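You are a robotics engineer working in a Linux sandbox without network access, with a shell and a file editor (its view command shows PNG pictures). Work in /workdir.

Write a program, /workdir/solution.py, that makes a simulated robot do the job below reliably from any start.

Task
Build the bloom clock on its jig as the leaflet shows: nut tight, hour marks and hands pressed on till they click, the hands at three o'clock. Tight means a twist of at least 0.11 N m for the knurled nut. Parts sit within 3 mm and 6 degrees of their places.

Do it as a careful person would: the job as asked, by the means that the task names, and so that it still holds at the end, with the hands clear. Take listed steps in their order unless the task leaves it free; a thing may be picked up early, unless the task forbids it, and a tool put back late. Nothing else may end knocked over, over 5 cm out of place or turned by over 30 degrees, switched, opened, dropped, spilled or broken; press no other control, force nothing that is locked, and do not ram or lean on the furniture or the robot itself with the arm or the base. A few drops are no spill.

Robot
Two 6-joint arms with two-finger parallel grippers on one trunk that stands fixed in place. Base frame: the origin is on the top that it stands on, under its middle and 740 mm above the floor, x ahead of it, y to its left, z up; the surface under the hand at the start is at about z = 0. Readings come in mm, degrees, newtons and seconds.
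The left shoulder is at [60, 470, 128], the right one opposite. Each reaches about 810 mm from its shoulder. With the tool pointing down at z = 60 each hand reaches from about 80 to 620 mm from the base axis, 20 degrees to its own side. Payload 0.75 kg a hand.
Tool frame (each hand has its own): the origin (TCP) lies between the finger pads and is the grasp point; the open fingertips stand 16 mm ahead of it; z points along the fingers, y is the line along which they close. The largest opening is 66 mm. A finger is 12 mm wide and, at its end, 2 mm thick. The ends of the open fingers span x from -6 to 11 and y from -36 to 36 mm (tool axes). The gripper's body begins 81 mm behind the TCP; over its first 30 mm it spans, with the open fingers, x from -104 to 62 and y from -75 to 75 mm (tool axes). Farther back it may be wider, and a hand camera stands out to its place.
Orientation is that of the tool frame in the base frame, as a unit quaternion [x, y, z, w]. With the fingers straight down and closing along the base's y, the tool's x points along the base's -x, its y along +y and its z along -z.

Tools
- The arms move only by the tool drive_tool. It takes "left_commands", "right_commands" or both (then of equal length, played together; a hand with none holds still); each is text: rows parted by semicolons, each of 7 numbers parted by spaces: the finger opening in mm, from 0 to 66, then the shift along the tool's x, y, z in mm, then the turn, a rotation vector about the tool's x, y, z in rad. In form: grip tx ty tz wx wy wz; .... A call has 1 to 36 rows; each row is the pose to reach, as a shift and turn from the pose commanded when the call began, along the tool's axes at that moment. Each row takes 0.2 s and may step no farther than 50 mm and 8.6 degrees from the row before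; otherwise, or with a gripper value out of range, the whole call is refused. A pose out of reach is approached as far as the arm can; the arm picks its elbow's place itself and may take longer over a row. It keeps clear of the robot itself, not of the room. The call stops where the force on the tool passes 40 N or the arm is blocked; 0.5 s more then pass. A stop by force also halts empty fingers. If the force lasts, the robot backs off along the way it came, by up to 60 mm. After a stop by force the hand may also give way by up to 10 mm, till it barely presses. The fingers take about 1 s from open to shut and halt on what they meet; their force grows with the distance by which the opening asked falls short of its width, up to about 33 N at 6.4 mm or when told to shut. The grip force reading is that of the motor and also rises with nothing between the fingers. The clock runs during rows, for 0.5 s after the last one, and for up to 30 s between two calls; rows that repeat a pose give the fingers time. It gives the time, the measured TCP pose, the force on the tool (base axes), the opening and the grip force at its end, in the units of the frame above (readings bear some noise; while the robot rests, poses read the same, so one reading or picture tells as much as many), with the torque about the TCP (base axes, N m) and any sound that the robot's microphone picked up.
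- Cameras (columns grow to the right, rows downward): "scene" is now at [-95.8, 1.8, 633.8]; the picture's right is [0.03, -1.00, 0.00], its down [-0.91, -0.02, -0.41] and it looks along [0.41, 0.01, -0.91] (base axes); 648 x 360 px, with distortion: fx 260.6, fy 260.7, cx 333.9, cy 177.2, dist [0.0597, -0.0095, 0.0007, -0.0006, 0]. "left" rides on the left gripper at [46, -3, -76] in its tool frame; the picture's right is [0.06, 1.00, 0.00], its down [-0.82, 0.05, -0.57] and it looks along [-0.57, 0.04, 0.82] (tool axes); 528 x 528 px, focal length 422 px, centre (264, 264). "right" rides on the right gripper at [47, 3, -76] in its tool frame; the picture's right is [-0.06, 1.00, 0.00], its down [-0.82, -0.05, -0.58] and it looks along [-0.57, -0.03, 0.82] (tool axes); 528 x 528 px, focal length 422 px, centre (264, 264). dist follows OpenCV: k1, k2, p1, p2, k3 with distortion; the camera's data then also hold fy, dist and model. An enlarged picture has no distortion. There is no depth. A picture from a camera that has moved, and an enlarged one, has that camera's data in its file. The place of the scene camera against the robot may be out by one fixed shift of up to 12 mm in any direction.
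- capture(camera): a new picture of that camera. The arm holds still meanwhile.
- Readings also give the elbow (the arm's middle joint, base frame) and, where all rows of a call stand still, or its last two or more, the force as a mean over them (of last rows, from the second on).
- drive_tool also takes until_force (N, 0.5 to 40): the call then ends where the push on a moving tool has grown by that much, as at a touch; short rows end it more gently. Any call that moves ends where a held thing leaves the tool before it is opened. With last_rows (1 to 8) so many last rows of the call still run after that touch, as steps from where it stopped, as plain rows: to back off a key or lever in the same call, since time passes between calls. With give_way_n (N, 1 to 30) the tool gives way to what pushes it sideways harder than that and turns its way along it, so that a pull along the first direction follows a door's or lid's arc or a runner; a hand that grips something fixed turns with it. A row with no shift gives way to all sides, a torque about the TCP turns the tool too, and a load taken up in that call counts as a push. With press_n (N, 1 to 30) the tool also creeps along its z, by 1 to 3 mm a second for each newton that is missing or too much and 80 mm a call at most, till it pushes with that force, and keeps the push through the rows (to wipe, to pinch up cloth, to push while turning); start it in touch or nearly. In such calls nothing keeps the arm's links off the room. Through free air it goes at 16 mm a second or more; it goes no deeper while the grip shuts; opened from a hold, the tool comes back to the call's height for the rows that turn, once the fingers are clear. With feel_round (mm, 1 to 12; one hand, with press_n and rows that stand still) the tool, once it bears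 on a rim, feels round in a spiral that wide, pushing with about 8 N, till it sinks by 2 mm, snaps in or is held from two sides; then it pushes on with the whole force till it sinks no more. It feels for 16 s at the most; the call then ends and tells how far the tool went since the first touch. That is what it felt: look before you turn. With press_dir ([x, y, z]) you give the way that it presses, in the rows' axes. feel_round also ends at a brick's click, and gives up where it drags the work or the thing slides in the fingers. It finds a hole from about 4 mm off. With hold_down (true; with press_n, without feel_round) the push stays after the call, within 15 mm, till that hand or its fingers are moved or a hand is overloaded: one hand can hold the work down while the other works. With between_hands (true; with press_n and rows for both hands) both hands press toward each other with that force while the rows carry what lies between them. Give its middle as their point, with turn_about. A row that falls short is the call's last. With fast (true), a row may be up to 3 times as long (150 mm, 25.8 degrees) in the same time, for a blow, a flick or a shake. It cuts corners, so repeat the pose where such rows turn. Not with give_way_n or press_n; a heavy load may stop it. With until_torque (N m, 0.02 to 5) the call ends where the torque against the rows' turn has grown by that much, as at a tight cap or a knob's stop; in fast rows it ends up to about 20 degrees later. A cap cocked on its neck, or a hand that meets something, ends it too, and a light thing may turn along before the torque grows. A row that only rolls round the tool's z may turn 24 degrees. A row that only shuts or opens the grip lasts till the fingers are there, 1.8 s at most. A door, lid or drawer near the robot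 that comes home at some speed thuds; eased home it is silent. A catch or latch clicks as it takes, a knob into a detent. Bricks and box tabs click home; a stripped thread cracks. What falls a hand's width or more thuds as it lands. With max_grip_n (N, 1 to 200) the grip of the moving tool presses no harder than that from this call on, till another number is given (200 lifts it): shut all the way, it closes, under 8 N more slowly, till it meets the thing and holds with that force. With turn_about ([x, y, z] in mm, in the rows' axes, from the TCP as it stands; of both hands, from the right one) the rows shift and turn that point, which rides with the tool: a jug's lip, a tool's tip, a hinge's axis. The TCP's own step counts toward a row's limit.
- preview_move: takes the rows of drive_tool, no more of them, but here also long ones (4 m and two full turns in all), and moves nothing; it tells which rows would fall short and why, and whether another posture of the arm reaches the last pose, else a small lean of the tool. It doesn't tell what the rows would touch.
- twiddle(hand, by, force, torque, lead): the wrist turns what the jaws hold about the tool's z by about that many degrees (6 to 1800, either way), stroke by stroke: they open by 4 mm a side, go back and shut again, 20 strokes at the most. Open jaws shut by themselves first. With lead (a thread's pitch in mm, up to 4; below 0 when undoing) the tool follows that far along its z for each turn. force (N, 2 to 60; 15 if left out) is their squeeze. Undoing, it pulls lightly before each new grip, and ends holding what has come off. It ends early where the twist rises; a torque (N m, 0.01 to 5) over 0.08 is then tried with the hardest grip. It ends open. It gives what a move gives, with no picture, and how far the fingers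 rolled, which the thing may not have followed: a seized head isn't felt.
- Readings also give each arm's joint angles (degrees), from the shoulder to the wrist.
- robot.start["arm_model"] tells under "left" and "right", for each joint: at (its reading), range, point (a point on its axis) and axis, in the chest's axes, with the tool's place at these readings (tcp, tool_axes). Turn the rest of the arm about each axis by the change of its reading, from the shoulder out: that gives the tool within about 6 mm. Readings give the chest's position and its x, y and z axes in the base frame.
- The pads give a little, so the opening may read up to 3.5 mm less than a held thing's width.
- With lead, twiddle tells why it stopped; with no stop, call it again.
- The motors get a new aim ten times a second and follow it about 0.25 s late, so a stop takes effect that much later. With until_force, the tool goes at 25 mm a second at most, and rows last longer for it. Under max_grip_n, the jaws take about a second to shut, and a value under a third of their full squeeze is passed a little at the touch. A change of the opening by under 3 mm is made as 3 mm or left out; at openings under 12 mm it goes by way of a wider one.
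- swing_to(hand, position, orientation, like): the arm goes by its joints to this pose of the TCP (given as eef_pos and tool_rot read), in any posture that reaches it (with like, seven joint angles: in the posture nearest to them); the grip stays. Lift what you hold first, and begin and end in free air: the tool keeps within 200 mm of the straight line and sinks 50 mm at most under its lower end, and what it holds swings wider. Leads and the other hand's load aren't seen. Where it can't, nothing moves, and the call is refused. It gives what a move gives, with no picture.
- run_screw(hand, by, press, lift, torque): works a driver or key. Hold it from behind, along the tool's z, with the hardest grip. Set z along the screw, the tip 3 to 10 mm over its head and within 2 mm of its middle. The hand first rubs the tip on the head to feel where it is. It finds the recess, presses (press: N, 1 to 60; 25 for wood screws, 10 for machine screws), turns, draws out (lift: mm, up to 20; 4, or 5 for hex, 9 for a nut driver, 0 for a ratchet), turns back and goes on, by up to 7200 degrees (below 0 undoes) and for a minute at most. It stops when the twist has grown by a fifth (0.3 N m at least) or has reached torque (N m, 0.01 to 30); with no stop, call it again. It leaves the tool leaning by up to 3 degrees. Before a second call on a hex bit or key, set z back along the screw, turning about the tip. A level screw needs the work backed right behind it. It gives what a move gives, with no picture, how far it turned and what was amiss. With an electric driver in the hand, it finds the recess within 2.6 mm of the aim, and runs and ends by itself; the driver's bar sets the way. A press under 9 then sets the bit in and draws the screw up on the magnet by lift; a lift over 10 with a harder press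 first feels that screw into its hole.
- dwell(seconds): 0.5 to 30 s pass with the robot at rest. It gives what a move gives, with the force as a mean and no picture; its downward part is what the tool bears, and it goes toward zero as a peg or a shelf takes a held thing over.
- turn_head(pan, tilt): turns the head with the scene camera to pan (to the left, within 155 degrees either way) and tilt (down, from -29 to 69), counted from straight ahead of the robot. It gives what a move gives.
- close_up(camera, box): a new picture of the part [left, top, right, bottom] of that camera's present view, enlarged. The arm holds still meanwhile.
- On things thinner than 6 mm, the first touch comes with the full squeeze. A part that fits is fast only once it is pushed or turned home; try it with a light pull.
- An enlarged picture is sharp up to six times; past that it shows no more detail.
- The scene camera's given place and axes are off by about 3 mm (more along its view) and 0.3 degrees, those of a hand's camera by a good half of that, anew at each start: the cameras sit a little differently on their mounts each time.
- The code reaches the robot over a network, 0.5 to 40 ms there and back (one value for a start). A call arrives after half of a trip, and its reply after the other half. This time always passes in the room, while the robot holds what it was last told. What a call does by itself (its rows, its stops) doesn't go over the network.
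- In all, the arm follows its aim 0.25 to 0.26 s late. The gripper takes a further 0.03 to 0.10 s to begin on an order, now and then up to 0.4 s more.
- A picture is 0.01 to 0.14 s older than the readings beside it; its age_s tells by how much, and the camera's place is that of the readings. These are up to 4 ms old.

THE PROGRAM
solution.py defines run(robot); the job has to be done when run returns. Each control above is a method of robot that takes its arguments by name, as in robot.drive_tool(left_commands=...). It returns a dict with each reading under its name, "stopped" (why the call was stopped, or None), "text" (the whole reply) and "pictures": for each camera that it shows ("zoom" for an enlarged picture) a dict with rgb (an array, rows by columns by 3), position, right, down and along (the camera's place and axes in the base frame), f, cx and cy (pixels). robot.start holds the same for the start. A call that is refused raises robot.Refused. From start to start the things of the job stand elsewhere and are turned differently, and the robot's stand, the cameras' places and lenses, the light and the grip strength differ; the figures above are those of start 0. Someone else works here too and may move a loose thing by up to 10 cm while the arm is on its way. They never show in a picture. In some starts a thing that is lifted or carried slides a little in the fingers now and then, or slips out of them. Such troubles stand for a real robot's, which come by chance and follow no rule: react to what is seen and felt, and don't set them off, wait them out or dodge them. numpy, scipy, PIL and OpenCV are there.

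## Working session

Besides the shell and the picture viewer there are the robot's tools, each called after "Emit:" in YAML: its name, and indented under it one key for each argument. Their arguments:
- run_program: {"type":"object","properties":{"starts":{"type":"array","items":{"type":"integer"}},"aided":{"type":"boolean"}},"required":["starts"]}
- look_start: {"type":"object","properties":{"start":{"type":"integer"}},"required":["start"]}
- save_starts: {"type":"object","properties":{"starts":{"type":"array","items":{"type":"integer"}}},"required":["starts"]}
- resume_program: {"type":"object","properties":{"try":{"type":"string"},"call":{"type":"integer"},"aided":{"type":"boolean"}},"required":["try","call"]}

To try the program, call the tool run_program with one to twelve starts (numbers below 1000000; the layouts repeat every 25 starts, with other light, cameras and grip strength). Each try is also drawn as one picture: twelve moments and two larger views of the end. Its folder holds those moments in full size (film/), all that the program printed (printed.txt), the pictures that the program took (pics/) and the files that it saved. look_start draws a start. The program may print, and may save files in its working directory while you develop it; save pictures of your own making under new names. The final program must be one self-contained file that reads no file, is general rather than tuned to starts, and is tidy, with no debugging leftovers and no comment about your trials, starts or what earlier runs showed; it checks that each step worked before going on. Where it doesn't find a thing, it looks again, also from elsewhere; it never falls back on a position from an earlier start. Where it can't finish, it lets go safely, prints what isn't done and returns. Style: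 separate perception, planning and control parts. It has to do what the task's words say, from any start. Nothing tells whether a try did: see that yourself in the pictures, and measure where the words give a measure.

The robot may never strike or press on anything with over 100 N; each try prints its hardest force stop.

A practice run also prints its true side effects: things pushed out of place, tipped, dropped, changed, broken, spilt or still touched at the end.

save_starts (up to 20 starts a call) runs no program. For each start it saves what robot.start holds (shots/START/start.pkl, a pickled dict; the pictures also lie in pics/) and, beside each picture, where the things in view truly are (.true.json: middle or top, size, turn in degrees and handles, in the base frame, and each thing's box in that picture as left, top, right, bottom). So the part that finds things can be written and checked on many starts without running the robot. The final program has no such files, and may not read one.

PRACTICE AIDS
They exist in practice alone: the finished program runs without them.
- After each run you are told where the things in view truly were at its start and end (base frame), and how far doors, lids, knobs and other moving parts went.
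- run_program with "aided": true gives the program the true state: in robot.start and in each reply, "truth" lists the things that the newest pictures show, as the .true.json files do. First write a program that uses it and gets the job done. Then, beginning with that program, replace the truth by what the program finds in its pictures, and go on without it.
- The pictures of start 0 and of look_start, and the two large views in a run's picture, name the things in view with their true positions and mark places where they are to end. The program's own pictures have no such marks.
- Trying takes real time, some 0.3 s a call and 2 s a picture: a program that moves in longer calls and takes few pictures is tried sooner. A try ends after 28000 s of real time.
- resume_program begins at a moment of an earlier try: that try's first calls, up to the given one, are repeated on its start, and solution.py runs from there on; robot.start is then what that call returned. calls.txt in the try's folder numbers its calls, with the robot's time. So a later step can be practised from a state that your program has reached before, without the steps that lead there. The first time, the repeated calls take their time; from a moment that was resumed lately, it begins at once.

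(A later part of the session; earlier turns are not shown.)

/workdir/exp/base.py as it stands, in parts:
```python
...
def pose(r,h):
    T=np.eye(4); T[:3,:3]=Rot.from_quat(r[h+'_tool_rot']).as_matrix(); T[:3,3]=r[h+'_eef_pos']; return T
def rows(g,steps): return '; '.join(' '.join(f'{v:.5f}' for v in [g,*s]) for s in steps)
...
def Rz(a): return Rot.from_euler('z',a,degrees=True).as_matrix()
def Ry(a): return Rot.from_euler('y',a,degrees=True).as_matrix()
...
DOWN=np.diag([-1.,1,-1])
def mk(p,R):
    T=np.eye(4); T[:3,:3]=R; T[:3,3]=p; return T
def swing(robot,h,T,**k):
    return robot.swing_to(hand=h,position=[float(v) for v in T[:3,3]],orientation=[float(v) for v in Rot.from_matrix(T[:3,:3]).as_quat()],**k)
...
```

Emit:
run_program:
  starts: [0]

```text
start 0: the program ran to its end; ended at 25 s after 29 calls; force stops 0; side effects: none; picture: runs/006_start0/film.png
truly, at the start (base frame, mm): clock movement middle [197.0, -165.0, 25.0], turned 7.0 degrees; rubber washer middle [353.0, -357.0, 23.0], turned -90.0 degrees; painted clock face middle [250.0, 177.0, 48.0], turned -124.0 degrees; knurled nut middle [252.0, -284.0, 5.0], turned -14.0 degrees; large hour mark middle [427.0, -141.0, 7.0], turned -92.0 degrees; small hour mark middle [233.0, -239.0, 7.0], turned -153.0 degrees; large hour mark middle [454.0, -228.0, 7.0], turned -1.0 degrees; small hour mark middle [317.0, -283.0, 14.0], turned -90.0 degrees; small hour mark middle [269.0, -338.0, 7.0], turned -66.0 degrees; large hour mark middle [494.0, -352.0, 7.0], turned 22.0 degrees; small hour mark middle [272.0, -184.0, 7.0], turned 124.0 degrees; small hour mark middle [353.0, -247.0, 14.0], turned -90.0 degrees; large hour mark middle [389.0, -319.0, 14.0], turned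 -90.0 degrees; small hour mark middle [353.0, -283.0, 14.0], turned -90.0 degrees; small hour mark middle [466.0, -282.0, 7.0], turned -144.0 degrees; hour hand middle [148.0, -296.0, 4.0], turned 35.0 degrees
truly, at the end (base frame, mm): clock movement middle [197.0, -165.0, 25.0], turned 7.0 degrees; rubber washer middle [353.0, -357.0, 23.0], turned -90.0 degrees; painted clock face middle [250.0, 177.0, 48.0], turned -124.0 degrees; knurled nut middle [252.0, -284.0, 5.0], turned -14.0 degrees; large hour mark middle [427.0, -141.0, 7.0], turned -92.0 degrees; small hour mark middle [310.0, -161.0, 7.0], turned 172.0 degrees; small hour mark middle [233.0, -239.0, 7.0], turned -153.0 degrees; large hour mark middle [454.0, -228.0, 7.0], turned -1.0 degrees; small hour mark middle [317.0, -283.0, 14.0], turned -90.0 degrees; small hour mark middle [269.0, -338.0, 7.0], turned -66.0 degrees; small hour mark middle [272.0, -184.0, 7.0], turned 124.0 degrees; small hour mark middle [353.0, -247.0, 14.0], turned -90.0 degrees; small hour mark middle [353.0, -283.0, 14.0], turned -90.0 degrees; small hour mark middle [466.0, -282.0, 7.0], turned -144.0 degrees; hour hand middle [148.0, -296.0, 4.0], turned 35.0 degrees; minute hand middle [218.0, -434.0, 4.0], turned -146.0 degrees
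t 1.1744589805603027
x_toward t 4.8 [280.9, -0.2, 279.6] F [1.9, 0.1, 4.7] q [57.6, 1.0, 0.0, 118.3, 144.5, 34.5, -14.2] 65.9 None
t 3.2595155239105225
g t 5.5 [280.5, -0.1, 279.1] F [1.2, -0.4, 2.6] q [57.6, 1.0, 0.0, 118.4, 144.5, 34.4, -14.2] 65.9 None
t 4.132388591766357
g t 6.8 [280.6, 0.3, 277.1] F [2.1, -0.4, 3.7] q [57.8, 1.1, 0.0, 118.5, 145.1, 34.1, -14.6] 15.5 None
t 5.403818368911743
x_up t 8.7 [280.9, 0.2, 276.9] F [-0.4, -0.8, 3.3] q [57.8, 1.1, 0.0, 118.5, 145.5, 34.1, 74.7] 15.5 None
t 6.4176013469696045
g t 10.1 [280.6, 0.2, 276.3] F [0.7, -0.8, 2.9] q [57.8, 1.2, 0.0, 118.5, 145.4, 34.1, 75.1] 65.8 None
t 7.566169261932373
g t 11.4 [280.5, 0.3, 276.1] F [0.4, -0.9, 2.5] q [57.9, 1.2, 0.0, 118.6, 145.5, 34.1, 75.1] 16.2 None
t 8.60893440246582
x_away t 13.3 [280.7, 0.2, 275.9] F [-0.5, -1.1, 2.0] q [57.8, 1.2, 0.0, 118.6, 145.6, 34.1, 164.3] 16.2 None
t 9.68380618095398
g t 14.6 [280.4, 0.1, 275.6] F [0.5, -1.2, 2.7] q [57.9, 1.2, 0.0, 118.6, 145.7, 34.1, 164.7] 65.6 None
t 11.025254249572754
g t 15.9 [280.2, 0.3, 275.1] F [1.1, -1.9, 0.9] q [57.9, 1.2, 0.0, 118.6, 145.7, 34.1, 164.7] 15.8 None
t 12.07030439376831
board t 19.5 [326.1, -271.2, 94.0] F [-8.2, -4.8, -4.6] q [36.5, 1.3, 0.0, 114.9, 0.5, 64.7, 36.6] 15.8 None
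g t 20.8 [327.4, -272.2, 95.0] F [-7.5, -5.5, -3.3] q [36.5, 1.4, 0.0, 114.7, 0.0, 65.0, 36.5] 65.4 None
t 15.09438180923462
t 15.556057691574097
g t 22.0 [327.8, -271.9, 95.5] F [-9.0, -5.8, -2.7] q [36.5, 1.4, 0.0, 114.6, 0.0, 65.0, 36.5] 39.5 None
t 16.191118240356445
t 16.56990933418274
g t 22.9 [327.7, -271.7, 95.7] F [-4.0, -2.9, -0.4] q [36.5, 1.4, 0.0, 114.6, 0.0, 65.0, 36.5] 25.4 None
t 17.11581039428711
t 17.511621475219727
g t 23.9 [327.8, -271.6, 95.7] F [-3.8, -2.6, -1.7] q [36.5, 1.4, 0.0, 114.5, 0.0, 65.0, 36.5] 13.4 None
t 18.055779457092285
t 18.411239862442017
g t 24.8 [327.9, -271.6, 95.8] F [-4.0, -2.7, 0.1] q [36.5, 1.4, 0.0, 114.5, 0.0, 65.0, 36.5] 0.0 None
t 18.889679193496704
t 19.416545391082764
3.00 times; it has an f, cx and cy of its own
```

```bash
cd /workdir; cat > sheet.py <<'EOF'
#!/usr/bin/env python3
"""sheet.py out cols scale files...  -> contact sheet"""
import sys,cv2,numpy as np,os
out,cols,sc=sys.argv[1],int(sys.argv[2]),float(sys.argv[3]); fs=sys.argv[4:]
gain=float(os.environ.get('GAIN',1))
ims=[]
for f in fs:
    i=cv2.imread(f)
    i=cv2.resize(i,None,fx=sc,fy=sc,interpolation=cv2.INTER_AREA)
    if gain!=1: i=(255*(i/255.)**(1/gain)).astype(np.uint8)
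    cv2.putText(i,os.path.basename(f)[:-4],(3,13),0,0.45,(0,255,255),1); ims.append(i)
H=max(i.shape[0] for i in ims); W=max(i.shape[1] for i in ims)
n=(len(ims)+cols-1)//cols
S=np.zeros((n*H,cols*W,3),np.uint8)
for k,i in enumerate(ims): S[k//cols*H:k//cols*H+i.shape[0],k%cols*W:k%cols*W+i.shape[1]]=i
cv2.imwrite(out,S); print(S.shape)
EOF
chmod +x sheet.py; ls runs/006_start0/pics/*.png; GAIN=1.8 ./sheet.py tmp/a.png 2 1 $(ls runs/006_start0/pics/*zoom.png | head -6)
```

```text
runs/006_start0/pics/000_left.png
runs/006_start0/pics/000_right.png
runs/006_start0/pics/000_scene.png
runs/006_start0/pics/002_scene.png
runs/006_start0/pics/005_zoom.png
runs/006_start0/pics/008_zoom.png
runs/006_start0/pics/011_zoom.png
runs/006_start0/pics/013_zoom.png
runs/006_start0/pics/017_zoom.png
runs/006_start0/pics/019_zoom.png
runs/006_start0/pics/023_right.png
runs/006_start0/pics/025_right.png
runs/006_start0/pics/027_right.png
runs/006_start0/pics/029_right.png
runs/006_start0/pics/032_right.png
runs/006_start0/pics/033_zoom.png
(1077, 1296, 3)
```

View /workdir/tmp/a.png

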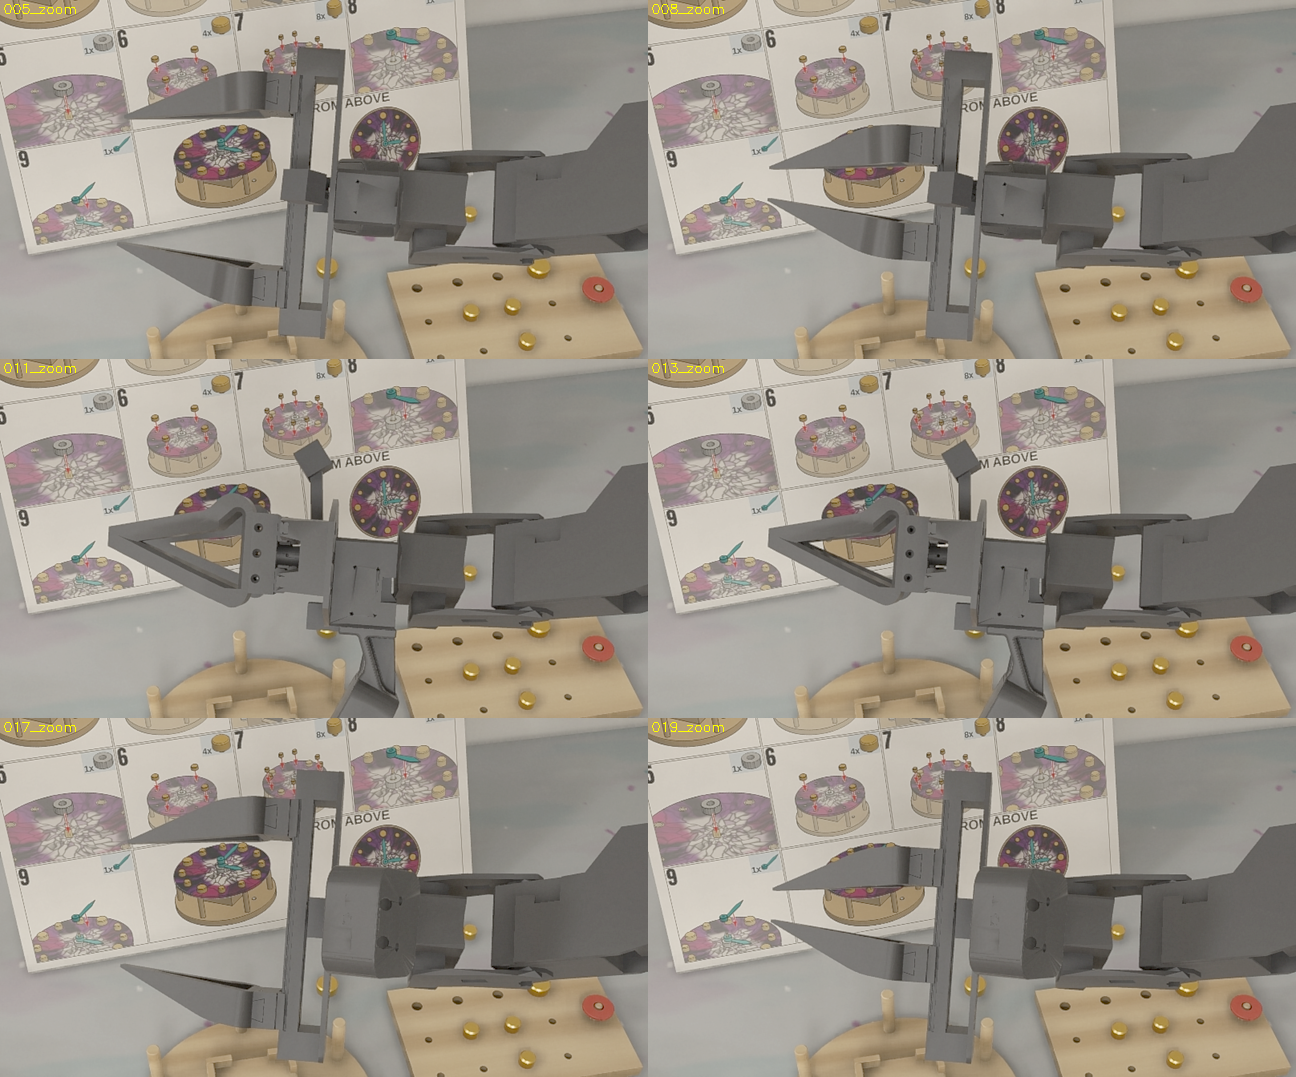

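```bash
cd /workdir; GAIN=1.5 ./sheet.py tmp/a.png 3 0.9 runs/006_start0/pics/0{23,25,27,29,32}_right.png runs/006_start0/pics/033_zoom.png; cat runs/006_start0/pics/033_zoom.json runs/006_start0/pics/032_right.json; cat runs/006_start0/calls.txt | head -12
```

```text
(950, 1425, 3)
{"position": [282.3, -267.1, 171.6], "right": [0.0604, 0.9981, -0.0113], "down": [0.8245, -0.0436, 0.5642], "along": [0.5627, -0.0434, -0.8255], "f": 1266.0, "cx": 252.0, "cy": 402.0, "age_s": 0.094}{"position": [282.3, -267.1, 171.6], "right": [0.0604, 0.9981, -0.0113], "down": [0.8245, -0.0436, 0.5642], "along": [0.5627, -0.0434, -0.8255], "f": 422.0, "cx": 264.0, "cy": 264.0, "age_s": 0.108}1 1.2 s turn_head
2 1.2 s capture
3 4.8 s swing_to
4 5.5 s drive_tool
5 5.5 s close_up
6 6.8 s drive_tool
7 6.9 s close_up
8 8.7 s swing_to
9 10.1 s drive_tool
10 10.1 s close_up
11 11.4 s drive_tool
12 11.4 s close_up
```

View /workdir/tmp/a.png

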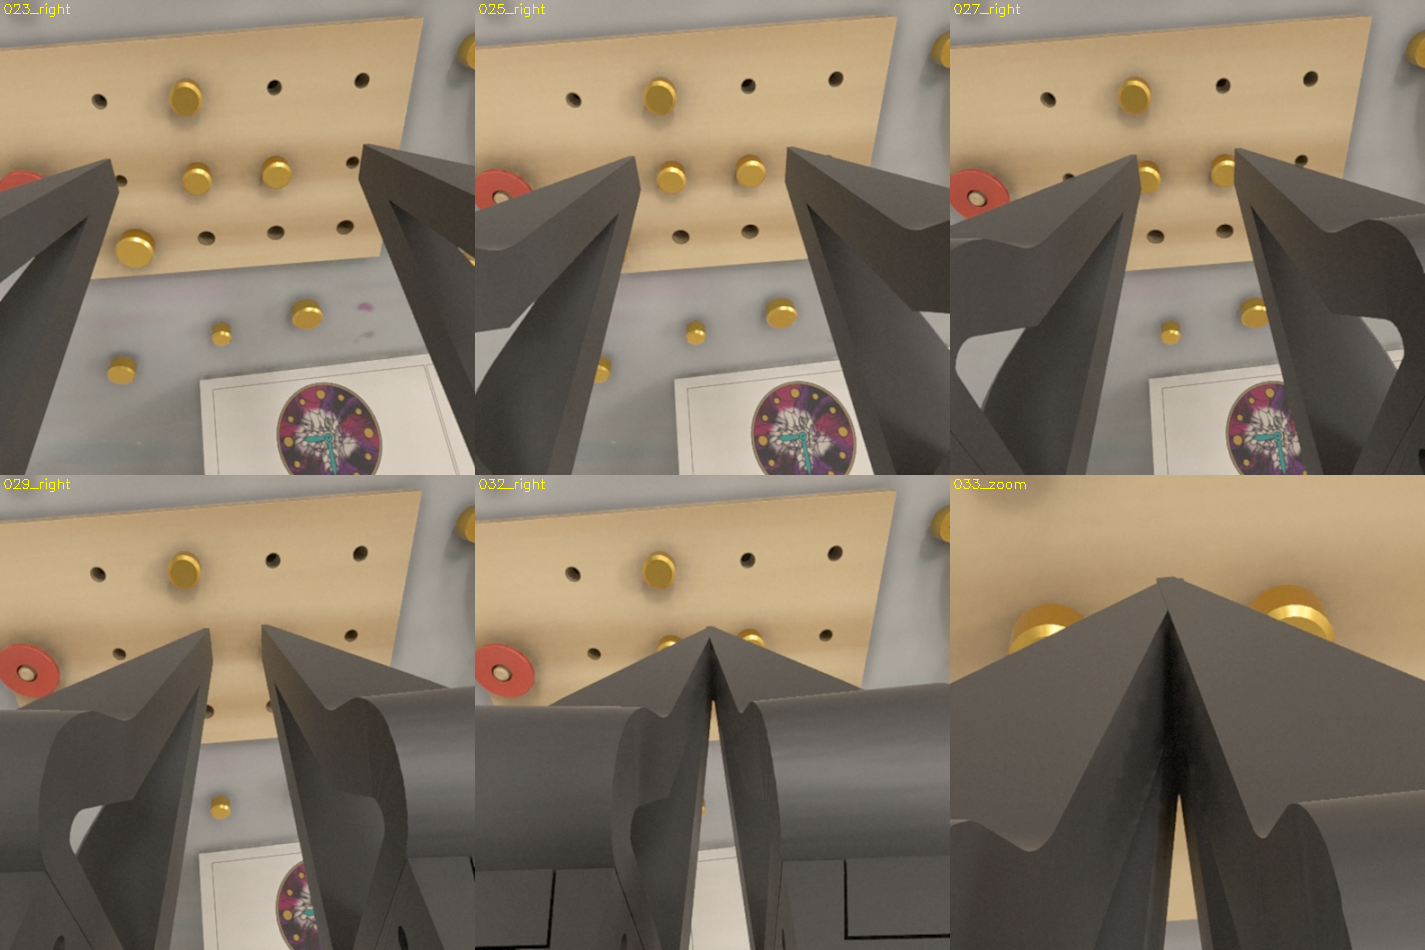

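```bash
cd /workdir; cat >> exp/base.py <<'EOF'
SG={'right':np.array([1,1,1,1,1,1.]),'left':np.array([-1,1,1,-1,1,-1.])}
SH={'right':np.array([60,-470,128.]),'left':np.array([60,470,128.])}
def qread(r,h): return np.delete(np.array(r[h+'_joint angles']),2)*SG[h]
def fk(h,q):
    R1=Rz(q[0]); e=SH[h]+R1@Ry(q[1])@[59.55,0,300]; R3=R1@Ry(q[1]+q[2]); w=e+300*R3[:,2]
    R=R3@Rz(q[3])@Ry(q[4])@Rz(q[5]); return mk(w+200*R[:,2],R)
def ik(h,T,like=None):
    w=T[:3,3]-200*T[:3,2]-SH[h]; q1=np.degrees(np.arctan2(w[1],w[0])); r=np.hypot(w[0],w[1]); d=np.hypot(r,w[2])
    a=np.hypot(59.55,300); off=np.degrees(np.arctan2(59.55,300))
    u=np.degrees(np.arctan2(r,w[2])-np.arccos(np.clip((a*a+d*d-9e4)/(2*a*d),-1,1)))
    bend=180-np.degrees(np.arccos(np.clip((a*a+9e4-d*d)/(600*a),-1,1)))
    q2=u-off; q3=bend+off
    M=(Rz(q1)@Ry(q2+q3)).T@T[:3,:3]
    q5=np.degrees(np.arccos(np.clip(M[2,2],-1,1))); q4=np.degrees(np.arctan2(M[1,2],M[0,2])); q6=np.degrees(np.arctan2(M[2,1],-M[2,0]))
    w_=lambda x:(x+180)%360-180
    s=[np.array([q1,q2,q3,q4,q5,q6]),np.array([q1,q2,q3,w_(q4+180),-q5,w_(q6+180)])]
    return s[0] if like is None else min(s,key=lambda q:np.abs(q-like).sum())
def rel(A,B):
    D=np.linalg.inv(A)@B; return [*D[:3,3],*Rot.from_matrix(D[:3,:3]).as_rotvec()]
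EOF
python3 - <<'EOF'
exec(open('/workdir/exp/base.py').read())
for i in range(0,20,3):
    s=pickle.load(open(f'/workdir/shots/{i}/start.pkl','rb'))
    for h in ('left','right'):
        T=pose(s,h); print(i,h,fk(h,qread(s,h))[:3,3]-T[:3,3], ik(h,T)-qread(s,h), s['arm_model'][h]['point'][1], s['chest position'])
    print('   head',s['head pan, tilt'],s['pictures']['scene']['position'],s['pictures']['scene']['f'], s['pictures']['right']['f'], s['pictures']['right']['rgb'].shape, s['pictures']['scene']['rgb'].shape)
for i in range(20):
    s=pickle.load(open(f'/workdir/shots/{i}/start.pkl','rb'))
    o=[]
    for h in ('left','right'):
        T=pose(s,h); c=s['pictures'][h]; o+=[s[h+'_eef_pos'],T[:3,:3].T@(c['position']-T[:3,3]), T[:3,:3].T@c['along'], c['f'], 'dist' in c]
    print(i,*o)
EOF
cat > exp/e3.py <<'EOF'
def run(robot):
    h='right'; log=[]
    T0=mk([300,-80,130],Rz(50)@DOWN); q0=ik(h,T0)
    r=swing(robot,h,T0); Tc=T0
    def go(qs,tag):
        nonlocal Tc
        Ts=[fk(h,q) for q in qs]
        r=robot.drive_tool(right_commands=rows(66,[rel(Tc,T) for T in Ts])); Tc=Ts[-1]
        log.append((tag,np.array(qs[-1]),ik(h,pose(r,h)),r['time'],r[h+'_wrist_force'],r[h+'_ft_torque'],qread(r,h)))
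    q=q0.copy()
    st=np.array([.08,.12,.12,.2,.2,.2])
    for sgn,n in ((1,14),(-1,20),(1,20)):
        for k in range(n):
            q=q+sgn*st; go([q],'sweep')
    rng=np.random.default_rng(0)
    for trial in range(16):
        qt=q0+rng.normal(size=6)*1.5
        go([(q+qt)/2,qt],'plain'); q=qt
        amp=np.array([.35,.7,.7,.9,.9,.9])
        if trial%2==0: seq=[(-1)**k*a for k,a in enumerate(np.linspace(1.6,0.2,14))]
        else: seq=np.repeat([(-1)**k*a for k,a in enumerate(np.linspace(1.1,0.3,8))],2)
        go([qt+amp*a for a in seq]+[qt],f'dither{trial%2}')
        go([qt]*5,'rest')
    pickle.dump(log,open('log.pkl','wb'))
EOF
cat exp/base.py exp/e3.py > solution.py
```

```text
0 left [-0.36  0.04 -0.18] [ 0.   -0.02 -0.01 -0.01 -0.11 -0.  ] [60.0, 470.0, 0.0] [0.0, 0.1, 127.9]
0 right [ 0.17  0.56 -0.06] [-0.09  0.01 -0.02 -0.01  0.11 -0.01] [60.0, -470.0, 0.0] [0.0, 0.1, 127.9]
   head [1.5, 66.1] [-95.8   1.8 633.8] 260.6 422.0 (528, 528, 3) (360, 648, 3)
3 left [ 0.03  0.26 -0.17] [-0.05 -0.02 -0.01  0.01  0.   -0.05] [60.0, 470.0, 0.0] [-0.0, -0.1, 128.0]
3 right [ 0.16 -0.17 -0.54] [ 0.05  0.02 -0.12  0.    0.14  0.12] [60.0, -470.0, 0.0] [-0.0, -0.1, 128.0]
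   head [-8.3, 57.5] [-84.9 -10.9 644.5] 228.4 422.0 (528, 528, 3) (360, 648, 3)
6 left [-0.22  0.11 -0.27] [-0.02 -0.04 -0.01 -0.   -0.09 -0.02] [60.0, 470.0, 0.0] [0.0, 0.1, 128.0]
6 right [-0.01 -0.   -0.31] [-0.04 -0.09  0.02  0.06 -0.09  0.08] [60.0, -470.0, 0.0] [0.0, 0.1, 128.0]
   head [-16.1, 44.5] [-73.3 -25.  663.3] 247.8 422.0 (528, 528, 3) (360, 648, 3)
9 left [-0.13 -0.03 -0.57] [-0.   -0.04 -0.06  0.02 -0.02 -0.07] [60.0, 470.0, 0.0] [0.0, -0.0, 127.9]
9 right [ 0.13 -0.15 -0.08] [ 0.02 -0.03  0.01  0.01 -0.    0.13] [60.0, -470.0, 0.0] [0.0, -0.0, 127.9]
   head [-16.4, 62.7] [-93.9 -19.4 637.8] 241.7 422.0 (528, 528, 3) (360, 648, 3)
12 left [-0.25  0.07 -0.33] [-0.02  0.04 -0.1   0.01  0.04 -0.01] [60.0, 470.0, 0.0] [0.1, 0.0, 128.0]
12 right [ 0.32  0.03 -0.56] [ 0.09 -0.1  -0.02 -0.09  0.03  0.18] [60.0, -470.0, 0.0] [0.1, 0.0, 128.0]
   head [-12.0, 63.6] [-93.8 -14.  636.8] 221.9 422.0 (528, 528, 3) (360, 648, 3)
15 left [-0.17 -0.14 -0.  ] [ 0.02  0.02 -0.02  0.01 -0.02 -0.08] [60.0, 470.0, 0.0] [0.0, 0.0, 128.1]
15 right [ 0.25  0.07 -0.26] [ 0.04 -0.01 -0.04 -0.06  0.1   0.02] [60.0, -470.0, 0.0] [0.0, 0.0, 128.1]
   head [-1.8, 55.8] [-82.   -2.5 646.7] 280.5 422.0 (528, 528, 3) (360, 648, 3)
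18 left [-0.32  0.39 -0.22] [-0.07 -0.02 -0.02  0.   -0.09 -0.17] [60.0, 470.0, 0.0] [0.1, 0.1, 128.1]
18 right [ 0.1  -0.51 -0.25] [ 0.08  0.02 -0.07  0.02  0.05  0.08] [60.0, -470.0, 0.0] [0.1, 0.1, 128.1]
   head [-23.7, 59.2] [-92.5 -29.6 642.2] 285.8 422.0 (528, 528, 3) (360, 648, 3)
0 [397.0, 470.2, 276.5] [ 47.3   -2.85 -75.92] [-0.57  0.04  0.82] 422.0 False [331.7, -400.6, 280.0] [ 46.81   3.9  -75.54] [-0.57 -0.03  0.82] 422.0 False
1 [395.3, 469.8, 204.2] [ 46.6   -1.92 -75.85] [-0.58  0.04  0.82] 422.0 False [278.5, -312.5, 348.7] [ 45.7    2.94 -75.26] [-0.58 -0.04  0.82] 422.0 False
2 [397.2, 470.4, 307.6] [ 46.96  -1.95 -75.73] [-0.57  0.03  0.82] 422.0 False [258.4, -398.7, 311.9] [ 45.75   3.2  -75.22] [-0.57 -0.03  0.82] 422.0 False
3 [396.5, 469.5, 269.9] [ 45.97  -3.26 -76.05] [-0.57  0.03  0.82] 422.0 False [282.9, -401.5, 274.6] [ 46.7    2.05 -75.34] [-0.58 -0.03  0.82] 422.0 False
4 [396.0, 470.0, 204.6] [ 46.52  -4.16 -75.74] [-0.57  0.03  0.82] 422.0 False [286.5, -443.9, 355.3] [ 47.45   2.9  -75.33] [-0.57 -0.03  0.82] 422.0 False
5 [395.8, 470.3, 269.5] [ 46.26  -3.39 -76.04] [-0.57  0.03  0.82] 422.0 False [328.5, -374.2, 275.3] [ 46.85   2.9  -75.23] [-0.57 -0.03  0.82] 422.0 False
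6 [396.8, 469.3, 302.5] [ 46.91  -3.3  -75.83] [-0.57  0.03  0.82] 422.0 False [330.2, -501.6, 307.8] [ 46.87   3.61 -75.62] [-0.57 -0.04  0.82] 422.0 False
7 [395.7, 469.5, 204.9] [ 46.61  -1.81 -76.03] [-0.57  0.03  0.82] 422.0 False [276.3, -314.5, 362.7] [ 45.9    2.94 -75.44] [-0.57 -0.03  0.82] 422.0 False
8 [396.7, 470.4, 258.3] [ 47.2   -2.95 -75.72] [-0.57  0.03  0.82] 422.0 False [365.8, -443.5, 262.5] [ 46.6    3.65 -75.22] [-0.57 -0.04  0.82] 422.0 False
9 [396.8, 469.2, 283.9] [ 47.56  -2.44 -75.93] [-0.57  0.03  0.82] 422.0 False [379.4, -399.6, 289.2] [ 45.95   3.45 -74.85] [-0.57 -0.03  0.82] 422.0 False
10 [395.5, 469.8, 204.9] [ 47.21  -2.9  -75.84] [-0.57  0.03  0.82] 422.0 False [319.1, -472.8, 342.5] [ 46.74   3.54 -75.13] [-0.57 -0.03  0.82] 422.0 False
11 [396.1, 469.6, 205.3] [ 47.15  -2.25 -75.62] [-0.57  0.03  0.82] 422.0 False [259.0, -374.8, 360.0] [ 46.     3.3  -75.23] [-0.58 -0.04  0.82] 422.0 False
12 [396.5, 469.1, 258.3] [ 45.96  -3.25 -75.85] [-0.57  0.03  0.82] 422.0 False [292.7, -339.8, 262.2] [ 46.9    2.1  -75.42] [-0.57 -0.03  0.82] 422.0 False
13 [396.9, 470.9, 260.5] [ 47.66  -2.74 -75.93] [-0.57  0.03  0.82] 422.0 False [368.5, -425.7, 265.2] [ 46.45   3.6  -75.25] [-0.57 -0.03  0.82] 422.0 False
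14 [397.4, 470.1, 299.3] [ 46.75  -2.13 -75.64] [-0.57  0.03  0.82] 422.0 False [318.3, -471.2, 304.0] [ 45.49   2.93 -75.44] [-0.57 -0.04  0.82] 422.0 False
15 [396.5, 469.9, 267.2] [ 46.57  -2.05 -76.24] [-0.57  0.03  0.82] 422.0 False [298.8, -411.8, 271.7] [ 45.5    2.84 -75.32] [-0.57 -0.03  0.82] 422.0 False
16 [395.3, 470.4, 204.7] [ 45.75  -2.24 -75.64] [-0.57  0.04  0.82] 422.0 False [304.7, -414.3, 322.8] [ 45.75   2.34 -75.33] [-0.57 -0.03  0.82] 422.0 False
17 [396.9, 470.0, 307.3] [ 46.9   -2.73 -75.83] [-0.57  0.03  0.82] 422.0 False [365.5, -439.0, 311.8] [ 46.5    3.4  -75.13] [-0.57 -0.03  0.82] 422.0 False
18 [396.8, 470.2, 257.6] [ 47.16  -2.8  -76.03] [-0.57  0.03  0.82] 422.0 False [344.9, -378.9, 263.9] [ 46.8    3.2  -75.14] [-0.57 -0.04  0.82] 422.0 False
19 [396.9, 469.4, 279.0] [ 47.56  -2.25 -75.73] [-0.58  0.03  0.82] 422.0 False [283.1, -366.7, 283.5] [ 46.25   3.59 -75.22] [-0.57 -0.04  0.82] 422.0 False
```

Emit:
run_program:
  starts: [0,1,2,3]

```text
start 0: the program ran to its end; ended at 140 s after 103 calls; force stops 0; side effects: none; picture: runs/007_start0/film.png
truly, at the start (base frame, mm): clock movement middle [197.0, -165.0, 25.0], turned 7.0 degrees; rubber washer middle [353.0, -357.0, 23.0], turned -90.0 degrees; painted clock face middle [250.0, 177.0, 48.0], turned -124.0 degrees; knurled nut middle [252.0, -284.0, 5.0], turned -14.0 degrees; large hour mark middle [427.0, -141.0, 7.0], turned -92.0 degrees; small hour mark middle [233.0, -239.0, 7.0], turned -153.0 degrees; large hour mark middle [454.0, -228.0, 7.0], turned -1.0 degrees; small hour mark middle [317.0, -283.0, 14.0], turned -90.0 degrees; small hour mark middle [269.0, -338.0, 7.0], turned -66.0 degrees; large hour mark middle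 [494.0, -352.0, 7.0], turned 22.0 degrees; small hour mark middle [272.0, -184.0, 7.0], turned 124.0 degrees; small hour mark middle [353.0, -247.0, 14.0], turned -90.0 degrees; large hour mark middle [389.0, -319.0, 14.0], turned -90.0 degrees; small hour mark middle [353.0, -283.0, 14.0], turned -90.0 degrees; small hour mark middle [466.0, -282.0, 7.0], turned -144.0 degrees; hour hand middle [148.0, -296.0, 4.0], turned 35.0 degrees
truly, at the end (base frame, mm): clock movement middle [197.0, -165.0, 25.0], turned 7.0 degrees; rubber washer middle [353.0, -357.0, 23.0], turned -90.0 degrees; painted clock face middle [250.0, 177.0, 48.0], turned -124.0 degrees; knurled nut middle [252.0, -284.0, 5.0], turned -14.0 degrees; small hour mark middle [233.0, -239.0, 7.0], turned -153.0 degrees; large hour mark middle [454.0, -228.0, 7.0], turned -1.0 degrees; small hour mark middle [317.0, -283.0, 14.0], turned -90.0 degrees; small hour mark middle [269.0, -338.0, 7.0], turned -66.0 degrees; large hour mark middle [494.0, -352.0, 7.0], turned 22.0 degrees; small hour mark middle [272.0, -184.0, 7.0], turned 124.0 degrees; small hour mark middle [353.0, -247.0, 14.0], turned -90.0 degrees; large hour mark middle [389.0, -319.0, 14.0], turned -90.0 degrees; small hour mark middle [353.0, -283.0, 14.0], turned -90.0 degrees; small hour mark middle [466.0, -282.0, 7.0], turned -144.0 degrees; hour hand middle [148.0, -296.0, 4.0], turned 35.0 degrees; minute hand middle [218.0, -434.0, 4.0], turned -146.0 degrees

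start 1: the program ran to its end; ended at 140 s after 103 calls; force stops 0; side effects: none; picture: runs/007_start1/film.png
truly, at the start (base frame, mm): clock movement middle [36.0, -197.0, 25.0], turned -160.0 degrees; rubber washer middle [353.0, -357.0, 23.0], turned -90.0 degrees; painted clock face middle [205.0, 142.0, 48.0], turned -56.0 degrees; knurled nut middle [173.0, -243.0, 5.0], turned 27.0 degrees; large hour mark middle [447.0, -119.0, 7.0], turned -62.0 degrees; small hour mark middle [262.0, -184.0, 7.0], turned -146.0 degrees; small hour mark middle [317.0, -247.0, 14.0], turned -90.0 degrees; large hour mark middle [445.0, -179.0, 7.0], turned -120.0 degrees; small hour mark middle [317.0, -283.0, 14.0], turned -90.0 degrees; small hour mark middle [317.0, -319.0, 14.0], turned -90.0 degrees; large hour mark middle [460.0, -295.0, 7.0], turned 121.0 degrees; small hour mark middle [465.0, -82.0, 7.0], turned -26.0 degrees; small hour mark middle [455.0, -256.0, 7.0], turned 30.0 degrees; large hour mark middle [562.0, -337.0, 7.0], turned -180.0 degrees; small hour mark middle [353.0, -283.0, 14.0], turned -90.0 degrees; small hour mark middle [463.0, -350.0, 7.0], turned 152.0 degrees
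truly, at the end (base frame, mm): clock movement middle [36.0, -197.0, 25.0], turned -160.0 degrees; rubber washer middle [353.0, -357.0, 23.0], turned -90.0 degrees; painted clock face middle [205.0, 142.0, 48.0], turned -56.0 degrees; knurled nut middle [173.0, -243.0, 5.0], turned 27.0 degrees; small hour mark middle [262.0, -184.0, 7.0], turned -146.0 degrees; small hour mark middle [317.0, -247.0, 14.0], turned -90.0 degrees; large hour mark middle [445.0, -179.0, 7.0], turned -120.0 degrees; small hour mark middle [317.0, -283.0, 14.0], turned -90.0 degrees; small hour mark middle [317.0, -319.0, 14.0], turned -90.0 degrees; large hour mark middle [460.0, -295.0, 7.0], turned 121.0 degrees; small hour mark middle [455.0, -256.0, 7.0], turned 30.0 degrees; small hour mark middle [353.0, -283.0, 14.0], turned -90.0 degrees; small hour mark middle [463.0, -350.0, 7.0], turned 152.0 degrees; hour hand middle [84.0, -278.0, 4.0], turned -109.0 degrees; minute hand middle [350.0, -457.0, 4.0], turned 176.0 degrees; oak frame strip middle [312.0, 463.0, 11.0], turned -179.0 degrees

start 2: the program ran to its end; ended at 143 s after 103 calls; force stops 0; side effects: none; picture: runs/007_start2/film.png
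truly, at the start (base frame, mm): clock movement middle [414.0, 36.0, 25.0], turned -70.0 degrees; rubber washer middle [353.0, -357.0, 23.0], turned -90.0 degrees; painted clock face middle [304.0, 209.0, 48.0], turned -69.0 degrees; knurled nut middle [92.0, -225.0, 5.0], turned -154.0 degrees; large hour mark middle [405.0, -166.0, 7.0], turned 31.0 degrees; small hour mark middle [180.0, -190.0, 7.0], turned -84.0 degrees; small hour mark middle [317.0, -247.0, 14.0], turned -90.0 degrees; large hour mark middle [389.0, -247.0, 14.0], turned -90.0 degrees; small hour mark middle [153.0, -310.0, 7.0], turned 129.0 degrees; small hour mark middle [179.0, -375.0, 7.0], turned -74.0 degrees; large hour mark middle [389.0, -283.0, 14.0], turned -90.0 degrees; small hour mark middle [245.0, -208.0, 7.0], turned -110.0 degrees; small hour mark middle [268.0, -261.0, 7.0], turned -171.0 degrees; large hour mark middle [459.0, -382.0, 7.0], turned -31.0 degrees; small hour mark middle [353.0, -283.0, 14.0], turned -90.0 degrees; small hour mark middle [285.0, -294.0, 6.0], turned -92.0 degrees
truly, at the end (base frame, mm): clock movement middle [414.0, 36.0, 25.0], turned -70.0 degrees; rubber washer middle [353.0, -357.0, 23.0], turned -90.0 degrees; painted clock face middle [304.0, 209.0, 48.0], turned -69.0 degrees; knurled nut middle [92.0, -225.0, 5.0], turned -154.0 degrees; large hour mark middle [405.0, -166.0, 7.0], turned 31.0 degrees; small hour mark middle [180.0, -190.0, 7.0], turned -84.0 degrees; small hour mark middle [317.0, -247.0, 14.0], turned -90.0 degrees; large hour mark middle [389.0, -247.0, 14.0], turned -90.0 degrees; small hour mark middle [153.0, -310.0, 7.0], turned 129.0 degrees; small hour mark middle [179.0, -375.0, 7.0], turned -74.0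 degrees; large hour mark middle [389.0, -283.0, 14.0], turned -90.0 degrees; small hour mark middle [245.0, -208.0, 7.0], turned -110.0 degrees; small hour mark middle [268.0, -261.0, 7.0], turned -171.0 degrees; large hour mark middle [459.0, -382.0, 7.0], turned -31.0 degrees; small hour mark middle [353.0, -283.0, 14.0], turned -90.0 degrees; small hour mark middle [285.0, -294.0, 6.0], turned -92.0 degrees

start 3: the program ran to its end; ended at 140 s after 103 calls; force stops 0; side effects: none; picture: runs/007_start3/film.png
truly, at the start (base frame, mm): clock movement middle [188.0, -145.0, 25.0], turned -64.0 degrees; rubber washer middle [403.0, -357.0, 23.0], turned -90.0 degrees; painted clock face middle [311.0, 137.0, 48.0], turned -78.0 degrees; knurled nut middle [170.0, -266.0, 5.0], turned 155.0 degrees; large hour mark middle [484.0, -268.0, 7.0], turned -4.0 degrees; small hour mark middle [367.0, -247.0, 14.0], turned -90.0 degrees; large hour mark middle [439.0, -247.0, 14.0], turned -90.0 degrees; small hour mark middle [289.0, -257.0, 7.0], turned -180.0 degrees; large hour mark middle [485.0, -361.0, 7.0], turned 96.0 degrees; large hour mark middle [439.0, -319.0, 14.0], turned -90.0 degrees; small hour mark middle [320.0, -194.0, 7.0], turned 43.0 degrees; small hour mark middle [403.0, -319.0, 14.0], turned -90.0 degrees; hour hand middle [211.0, -318.0, 4.0], turned -35.0 degrees; minute hand middle [232.0, -512.0, 4.0], turned -26.0 degrees; oak frame strip middle [362.0, 463.0, 11.0], turned -179.0 degrees; oak frame strip middle [358.0, 515.0, 11.0], turned 0.0 degrees
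truly, at the end (base frame, mm): clock movement middle [188.0, -145.0, 25.0], turned -64.0 degrees; rubber washer middle [403.0, -357.0, 23.0], turned -90.0 degrees; painted clock face middle [311.0, 137.0, 48.0], turned -78.0 degrees; knurled nut middle [170.0, -266.0, 5.0], turned 155.0 degrees; large hour mark middle [484.0, -268.0, 7.0], turned -4.0 degrees; large hour mark middle [439.0, -247.0, 14.0], turned -90.0 degrees; large hour mark middle [485.0, -361.0, 7.0], turned 96.0 degrees; large hour mark middle [439.0, -319.0, 14.0], turned -90.0 degrees; hour hand middle [211.0, -318.0, 4.0], turned -35.0 degrees; minute hand middle [232.0, -512.0, 4.0], turned -26.0 degrees; pin holder middle [403.0, -283.0, 13.0], turned -90.0 degrees; oak frame strip middle [362.0, 463.0, 11.0], turned -179.0 degrees; oak frame strip middle [358.0, 515.0, 11.0], turned 0.0 degrees; oak frame strip middle [358.0, 411.0, 11.0], turned -1.0 degrees; oak frame strip middle [362.0, 359.0, 11.0], turned -180.0 degrees; leaflet middle [625.0, -95.0, 133.0], turned -86.0 degrees
```

```bash
ls /workdir/runs; python3 -c "import matplotlib; print(matplotlib.__version__)"
```

```text
002_start0
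003_start0
004_start1
005_start0
006_start0
007_start0
007_start1
007_start2
007_start3Traceback (most recent call last):
  File "<string>", line 1, in <module>
    import matplotlib; print(matplotlib.__version__)
    ^^^^^^^^^^^^^^^^^
ModuleNotFoundError: No module named 'matplotlib'
```

```bash
cd /workdir; ls -la --time-style=full-iso runs/007_start*/solution.py runs/007_start*/log.pkl | awk '{print $7,$9}'; python3 - <<'EOF'
exec(open('/workdir/exp/base.py').read())
for s in range(4):
    log=pickle.load(open(f'/workdir/runs/007_start{s}/log.pkl','rb'))
    sw=np.array([l[2]-l[1] for l in log if l[0]=='sweep'])
    if s==0:
        for l in log[10:40]: print(l[2]-l[1], l[4], l[5])
    up=np.r_[sw[8:14],sw[46:54]]; dn=sw[26:34]
    print('start',s,'dead',(dn.mean(0)-up.mean(0))/2,'sag',(dn.mean(0)+up.mean(0))/2,'noise',dn.std(0))
    for tag in ('plain','dither0','dither1','rest'):
        e=np.array([l[2]-l[1] for l in log if l[0]==tag]); p=np.array([fk('right',l[2])[:3,3]-fk('right',l[1])[:3,3] for l in log if l[0]==tag])
        print('  ',tag,'mean',e.mean(0),'sd',e.std(0),'pos',p.mean(0),p.std(0))
EOF
```

```text
23:07:31.066457313 runs/007_start0/log.pkl
23:06:05.485713068 runs/007_start0/solution.py
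23:07:28.669268254 runs/007_start1/log.pkl
23:06:04.456130147 runs/007_start1/solution.py
23:07:31.006125866 runs/007_start2/log.pkl
23:06:04.994927817 runs/007_start2/solution.py
23:07:26.930971784 runs/007_start3/log.pkl
23:06:05.158301541 runs/007_start3/solution.py
[-0.13  0.25  0.3  -0.19 -0.34 -0.31] [-2.9, -5.7, 0.6] [0.35, -0.3, 0.02]
[ 0.01  0.32  0.06 -0.32 -0.36  0.06] [-1.3, -3.0, 0.9] [0.29, -0.25, 0.02]
[-0.11  0.35  0.19 -0.28 -0.43 -0.13] [3.0, 3.2, 5.2] [-0.17, 0.03, 0.04]
[-0.12  0.28  0.11 -0.27 -0.44 -0.3 ] [0.1, -1.6, 2.9] [0.3, -0.3, 0.03]
[-0.06  0.47  0.21  0.06 -0.1  -0.14] [-1.6, -2.1, 1.2] [0.03, -0.11, 0.02]
[0.01 0.64 0.26 0.16 0.18 0.06] [-1.6, -2.9, 0.1] [0.04, 0.03, -0.05]
[0.07 0.74 0.45 0.07 0.12 0.3 ] [-1.7, -2.4, -0.5] [-0.16, 0.23, 0.0]
[ 0.14  0.9   0.47  0.2   0.14 -0.01] [-2.4, -4.4, -1.4] [-0.21, 0.22, -0.03]
[ 0.2   0.99  0.64 -0.03 -0.09  0.14] [1.0, 1.9, 1.4] [-0.29, 0.26, -0.01]
[0.07 1.19 0.4  0.28 0.17 0.27] [-6.7, -10.0, -4.4] [0.35, -0.14, -0.07]
[ 0.16  1.23  0.57 -0.02  0.31  0.17] [-0.9, -1.5, -1.1] [-0.31, 0.24, -0.03]
[0.22 1.31 0.63 0.   0.17 0.28] [-2.0, -1.6, -1.4] [-0.3, 0.31, -0.03]
[0.2  1.49 0.57 0.02 0.46 0.06] [-4.3, -6.3, -4.1] [-0.26, 0.26, -0.03]
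[0.05 1.61 0.5  0.07 0.26 0.06] [0.5, 1.5, -2.2] [-0.34, 0.21, -0.05]
[0.11 1.67 0.61 0.13 0.34 0.16] [-1.4, -0.9, -3.7] [-0.22, 0.2, -0.03]
[0.14 1.8  0.67 0.   0.11 0.38] [-0.6, -0.4, -3.7] [-0.29, 0.25, -0.03]
[ 0.09  1.91  0.8  -0.    0.03  0.23] [0.7, 0.5, -3.6] [-0.29, 0.24, -0.02]
[0.09 2.04 0.51 0.25 0.31 0.24] [-3.6, -4.0, -5.7] [0.14, 0.01, -0.07]
[0.13 2.16 0.63 0.15 0.29 0.05] [-0.5, 0.0, -4.1] [-0.21, 0.2, -0.04]
[0.15 2.28 0.56 0.16 0.39 0.23] [-1.8, -2.1, -5.2] [-0.09, 0.17, -0.02]
[0.08 2.32 0.7  0.09 0.26 0.34] [-0.1, 1.6, -4.7] [-0.34, 0.23, -0.01]
[0.06 2.48 0.68 0.42 0.35 0.06] [-1.0, -0.8, -6.2] [-0.12, 0.09, -0.02]
[0.15 2.47 0.78 0.2  0.27 0.25] [-0.3, -0.1, -6.8] [-0.26, 0.2, -0.01]
[0.17 2.5  0.75 0.08 0.24 0.3 ] [0.2, 2.2, -5.0] [-0.32, 0.29, -0.06]
[ 0.07  2.3   0.55 -0.11 -0.23  0.08] [0.9, 1.6, -6.7] [0.26, -0.24, 0.0]
[ 0.02  2.19  0.36 -0.28 -0.11  0.05] [1.0, 1.2, -5.1] [0.29, -0.27, 0.02]
[-0.06  1.99  0.32 -0.38 -0.37 -0.16] [6.4, 9.2, -1.2] [0.07, -0.15, 0.02]
[-0.1   1.82  0.28 -0.29 -0.37 -0.02] [5.7, 7.0, -1.0] [0.21, -0.25, 0.05]
[-0.13  1.73  0.11 -0.2  -0.33 -0.23] [7.5, 10.4, 0.8] [0.16, -0.21, 0.04]
[-0.02  1.61  0.07 -0.37 -0.34 -0.1 ] [7.3, 9.7, 1.8] [0.19, -0.18, 0.08]
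start 0 dead [0.1  0.95 0.3  0.2  0.3  0.15] sag [ 0.01  1.32  0.38 -0.03 -0.03  0.07] noise [0.04 0.2  0.1  0.12 0.1  0.1 ]
   plain mean [-0.03  1.48  0.4  -0.03  0.02  0.02] sd [0.21 1.05 0.51 0.24 0.32 0.32] pos [ -0.8   -2.07 -13.79] [1.52 1.76 7.61]
   dither0 mean [ 0.02  1.81  0.38 -0.08 -0.07  0.03] sd [0.03 0.38 0.07 0.06 0.08 0.05] pos [ -0.81  -1.59 -16.31] [0.28 0.3  3.21]
   dither1 mean [-0.    1.21  0.37 -0.13 -0.13 -0.01] sd [0.03 0.38 0.09 0.1  0.12 0.12] pos [ -0.44  -1.56 -11.49] [0.48 0.55 3.32]
   rest mean [ 0.01  1.49  0.37 -0.09 -0.09  0.02] sd [0.04 0.47 0.12 0.09 0.11 0.1 ] pos [ -0.68  -1.56 -13.77] [0.4  0.44 3.96]
start 1 dead [0.1  0.94 0.14 0.1  0.29 0.17] sag [ 0.02  1.33  0.31 -0.03 -0.01  0.06] noise [0.06 0.19 0.11 0.12 0.14 0.15]
   plain mean [-0.05  1.42  0.44  0.08 -0.09  0.02] sd [0.2  1.02 0.43 0.19 0.27 0.17] pos [ -0.9   -1.76 -13.53] [1.64 1.68 7.7 ]
   dither0 mean [ 0.01  1.8   0.32 -0.08 -0.11  0.04] sd [0.03 0.41 0.18 0.08 0.17 0.1 ] pos [ -0.53  -1.27 -15.95] [0.46 0.87 3.44]
   dither1 mean [ 0.06  1.24  0.38 -0.11 -0.2  -0.03] sd [0.06 0.4  0.15 0.09 0.2  0.16] pos [ -0.79  -1.11 -11.81] [0.76 0.48 3.18]
   rest mean [ 0.04  1.5   0.35 -0.08 -0.13  0.01] sd [0.06 0.48 0.13 0.09 0.15 0.14] pos [ -0.75  -1.22 -13.75] [0.59 0.58 3.76]
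start 2 dead [0.17 0.99 0.21 0.13 0.2  0.18] sag [ 0.01  1.38  0.31 -0.02 -0.08 -0.  ] noise [0.03 0.19 0.07 0.11 0.13 0.18]
   plain mean [-0.02  1.48  0.45 -0.02 -0.11  0.09] sd [0.25 1.07 0.39 0.28 0.24 0.18] pos [ -0.83  -1.8  -14.08] [1.64 1.55 7.93]
   dither0 mean [-0.    1.91  0.34 -0.07 -0.05  0.08] sd [0.04 0.41 0.07 0.06 0.12 0.11] pos [ -0.68  -1.59 -16.98] [0.29 0.55 3.39]
   dither1 mean [-0.01  1.28  0.32 -0.05 -0.09 -0.07] sd [0.04 0.44 0.07 0.09 0.15 0.11] pos [ -0.58  -1.43 -11.81] [0.33 0.43 3.63]
   rest mean [-0.01  1.55  0.36 -0.06 -0.09  0.01] sd [0.04 0.51 0.11 0.08 0.13 0.14] pos [ -0.68  -1.54 -14.22] [0.33 0.42 4.25]
start 3 dead [0.13 0.89 0.15 0.15 0.29 0.13] sag [-0.    1.24  0.32 -0.06  0.05  0.  ] noise [0.07 0.2  0.14 0.14 0.16 0.08]
   plain mean [-0.05  1.42  0.43 -0.05 -0.06  0.02] sd [0.16 0.99 0.48 0.23 0.39 0.17] pos [ -0.54  -2.04 -13.5 ] [1.41 1.62 7.49]
   dither0 mean [ 0.03  1.68  0.35 -0.05 -0.08  0.03] sd [0.08 0.28 0.17 0.09 0.1  0.13] pos [ -0.9   -1.3  -15.17] [0.69 0.73 2.48]
   dither1 mean [-0.01  1.22  0.34 -0.1  -0.1  -0.02] sd [0.07 0.27 0.25 0.1  0.1  0.1 ] pos [ -0.45  -1.55 -11.44] [0.66 1.05 2.91]
   rest mean [ 0.01  1.44  0.32 -0.06 -0.08  0.  ] sd [0.08 0.36 0.17 0.09 0.11 0.12] pos [ -0.67  -1.36 -13.14] [0.67 0.83 3.16]
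```

```bash
cd /workdir
cat > exp/e4.py <<'EOF'
def run(robot):
    h='left'; log=[]
    face=[t for t in robot.start['truth'] if 'face' in t['name']][0]; P=np.array(face['centre'])+[0,0,3]
    rng=np.random.default_rng(1)
    sight=np.array([-47,0,80.]); sight/=np.linalg.norm(sight)
    n=0; Tc=None
    def snap(r,tag):
        c=robot.capture(camera=h)['pictures'][h]
        r=robot.dwell(seconds=0.5) if False else r
        log.append((tag,{k:v for k,v in r.items() if k not in('pictures','truth')},c,Tc.copy()))
    while n<26:
        yaw=rng.uniform(-170,80); tilt=rng.uniform(0,45) if n>8 else 0; az=rng.uniform(0,360)
        R=Rz(az)@Ry(tilt)@Rz(-az)@Rz(yaw)@DOWN
        d=rng.uniform(190,330)
        cam=P-d*(R@sight); p=cam-R@[47,0,-76]
        T=mk(p,R); q=ik(h,T)
        if np.abs(fk(h,q)-T).max()>0.1 or p[2]<110 or abs(q[3])>120 or q[4]>118 or q[4]<15 or abs(q[5])>165 or q[1]>62 or q[2]<25 or p[0]>440 or (R@sight)[2]>-0.6 or (p-200*R[:,2])[0]>450 or (p-200*R[:,2])[0]<90: continue
        like=list(np.insert(q*SG[h],2,0))
        try: r=swing(robot,h,T,like=like)
        except robot.Refused as e: print('refused',str(e)[:80]); n+=1; continue
        Tc=T
        r=robot.drive_tool(left_commands=rows(66,[[0]*6]*3)); snap(r,'pose'); n+=1
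        if n==2:
            st=np.array([.15,.4,.25,.3,.3,.3])
            for sgn,m in ((1,6),(-1,9),(1,6)):
                for k in range(m):
                    q=q+sgn*st; T=fk(h,q); r=robot.drive_tool(left_commands=rows(66,[rel(Tc,T)]*2)); Tc=T; snap(r,'sweep')
    pickle.dump((face,log),open('log.pkl','wb'))
EOF
cat exp/base.py exp/e4.py > solution.py
```

```text
(no output)
```

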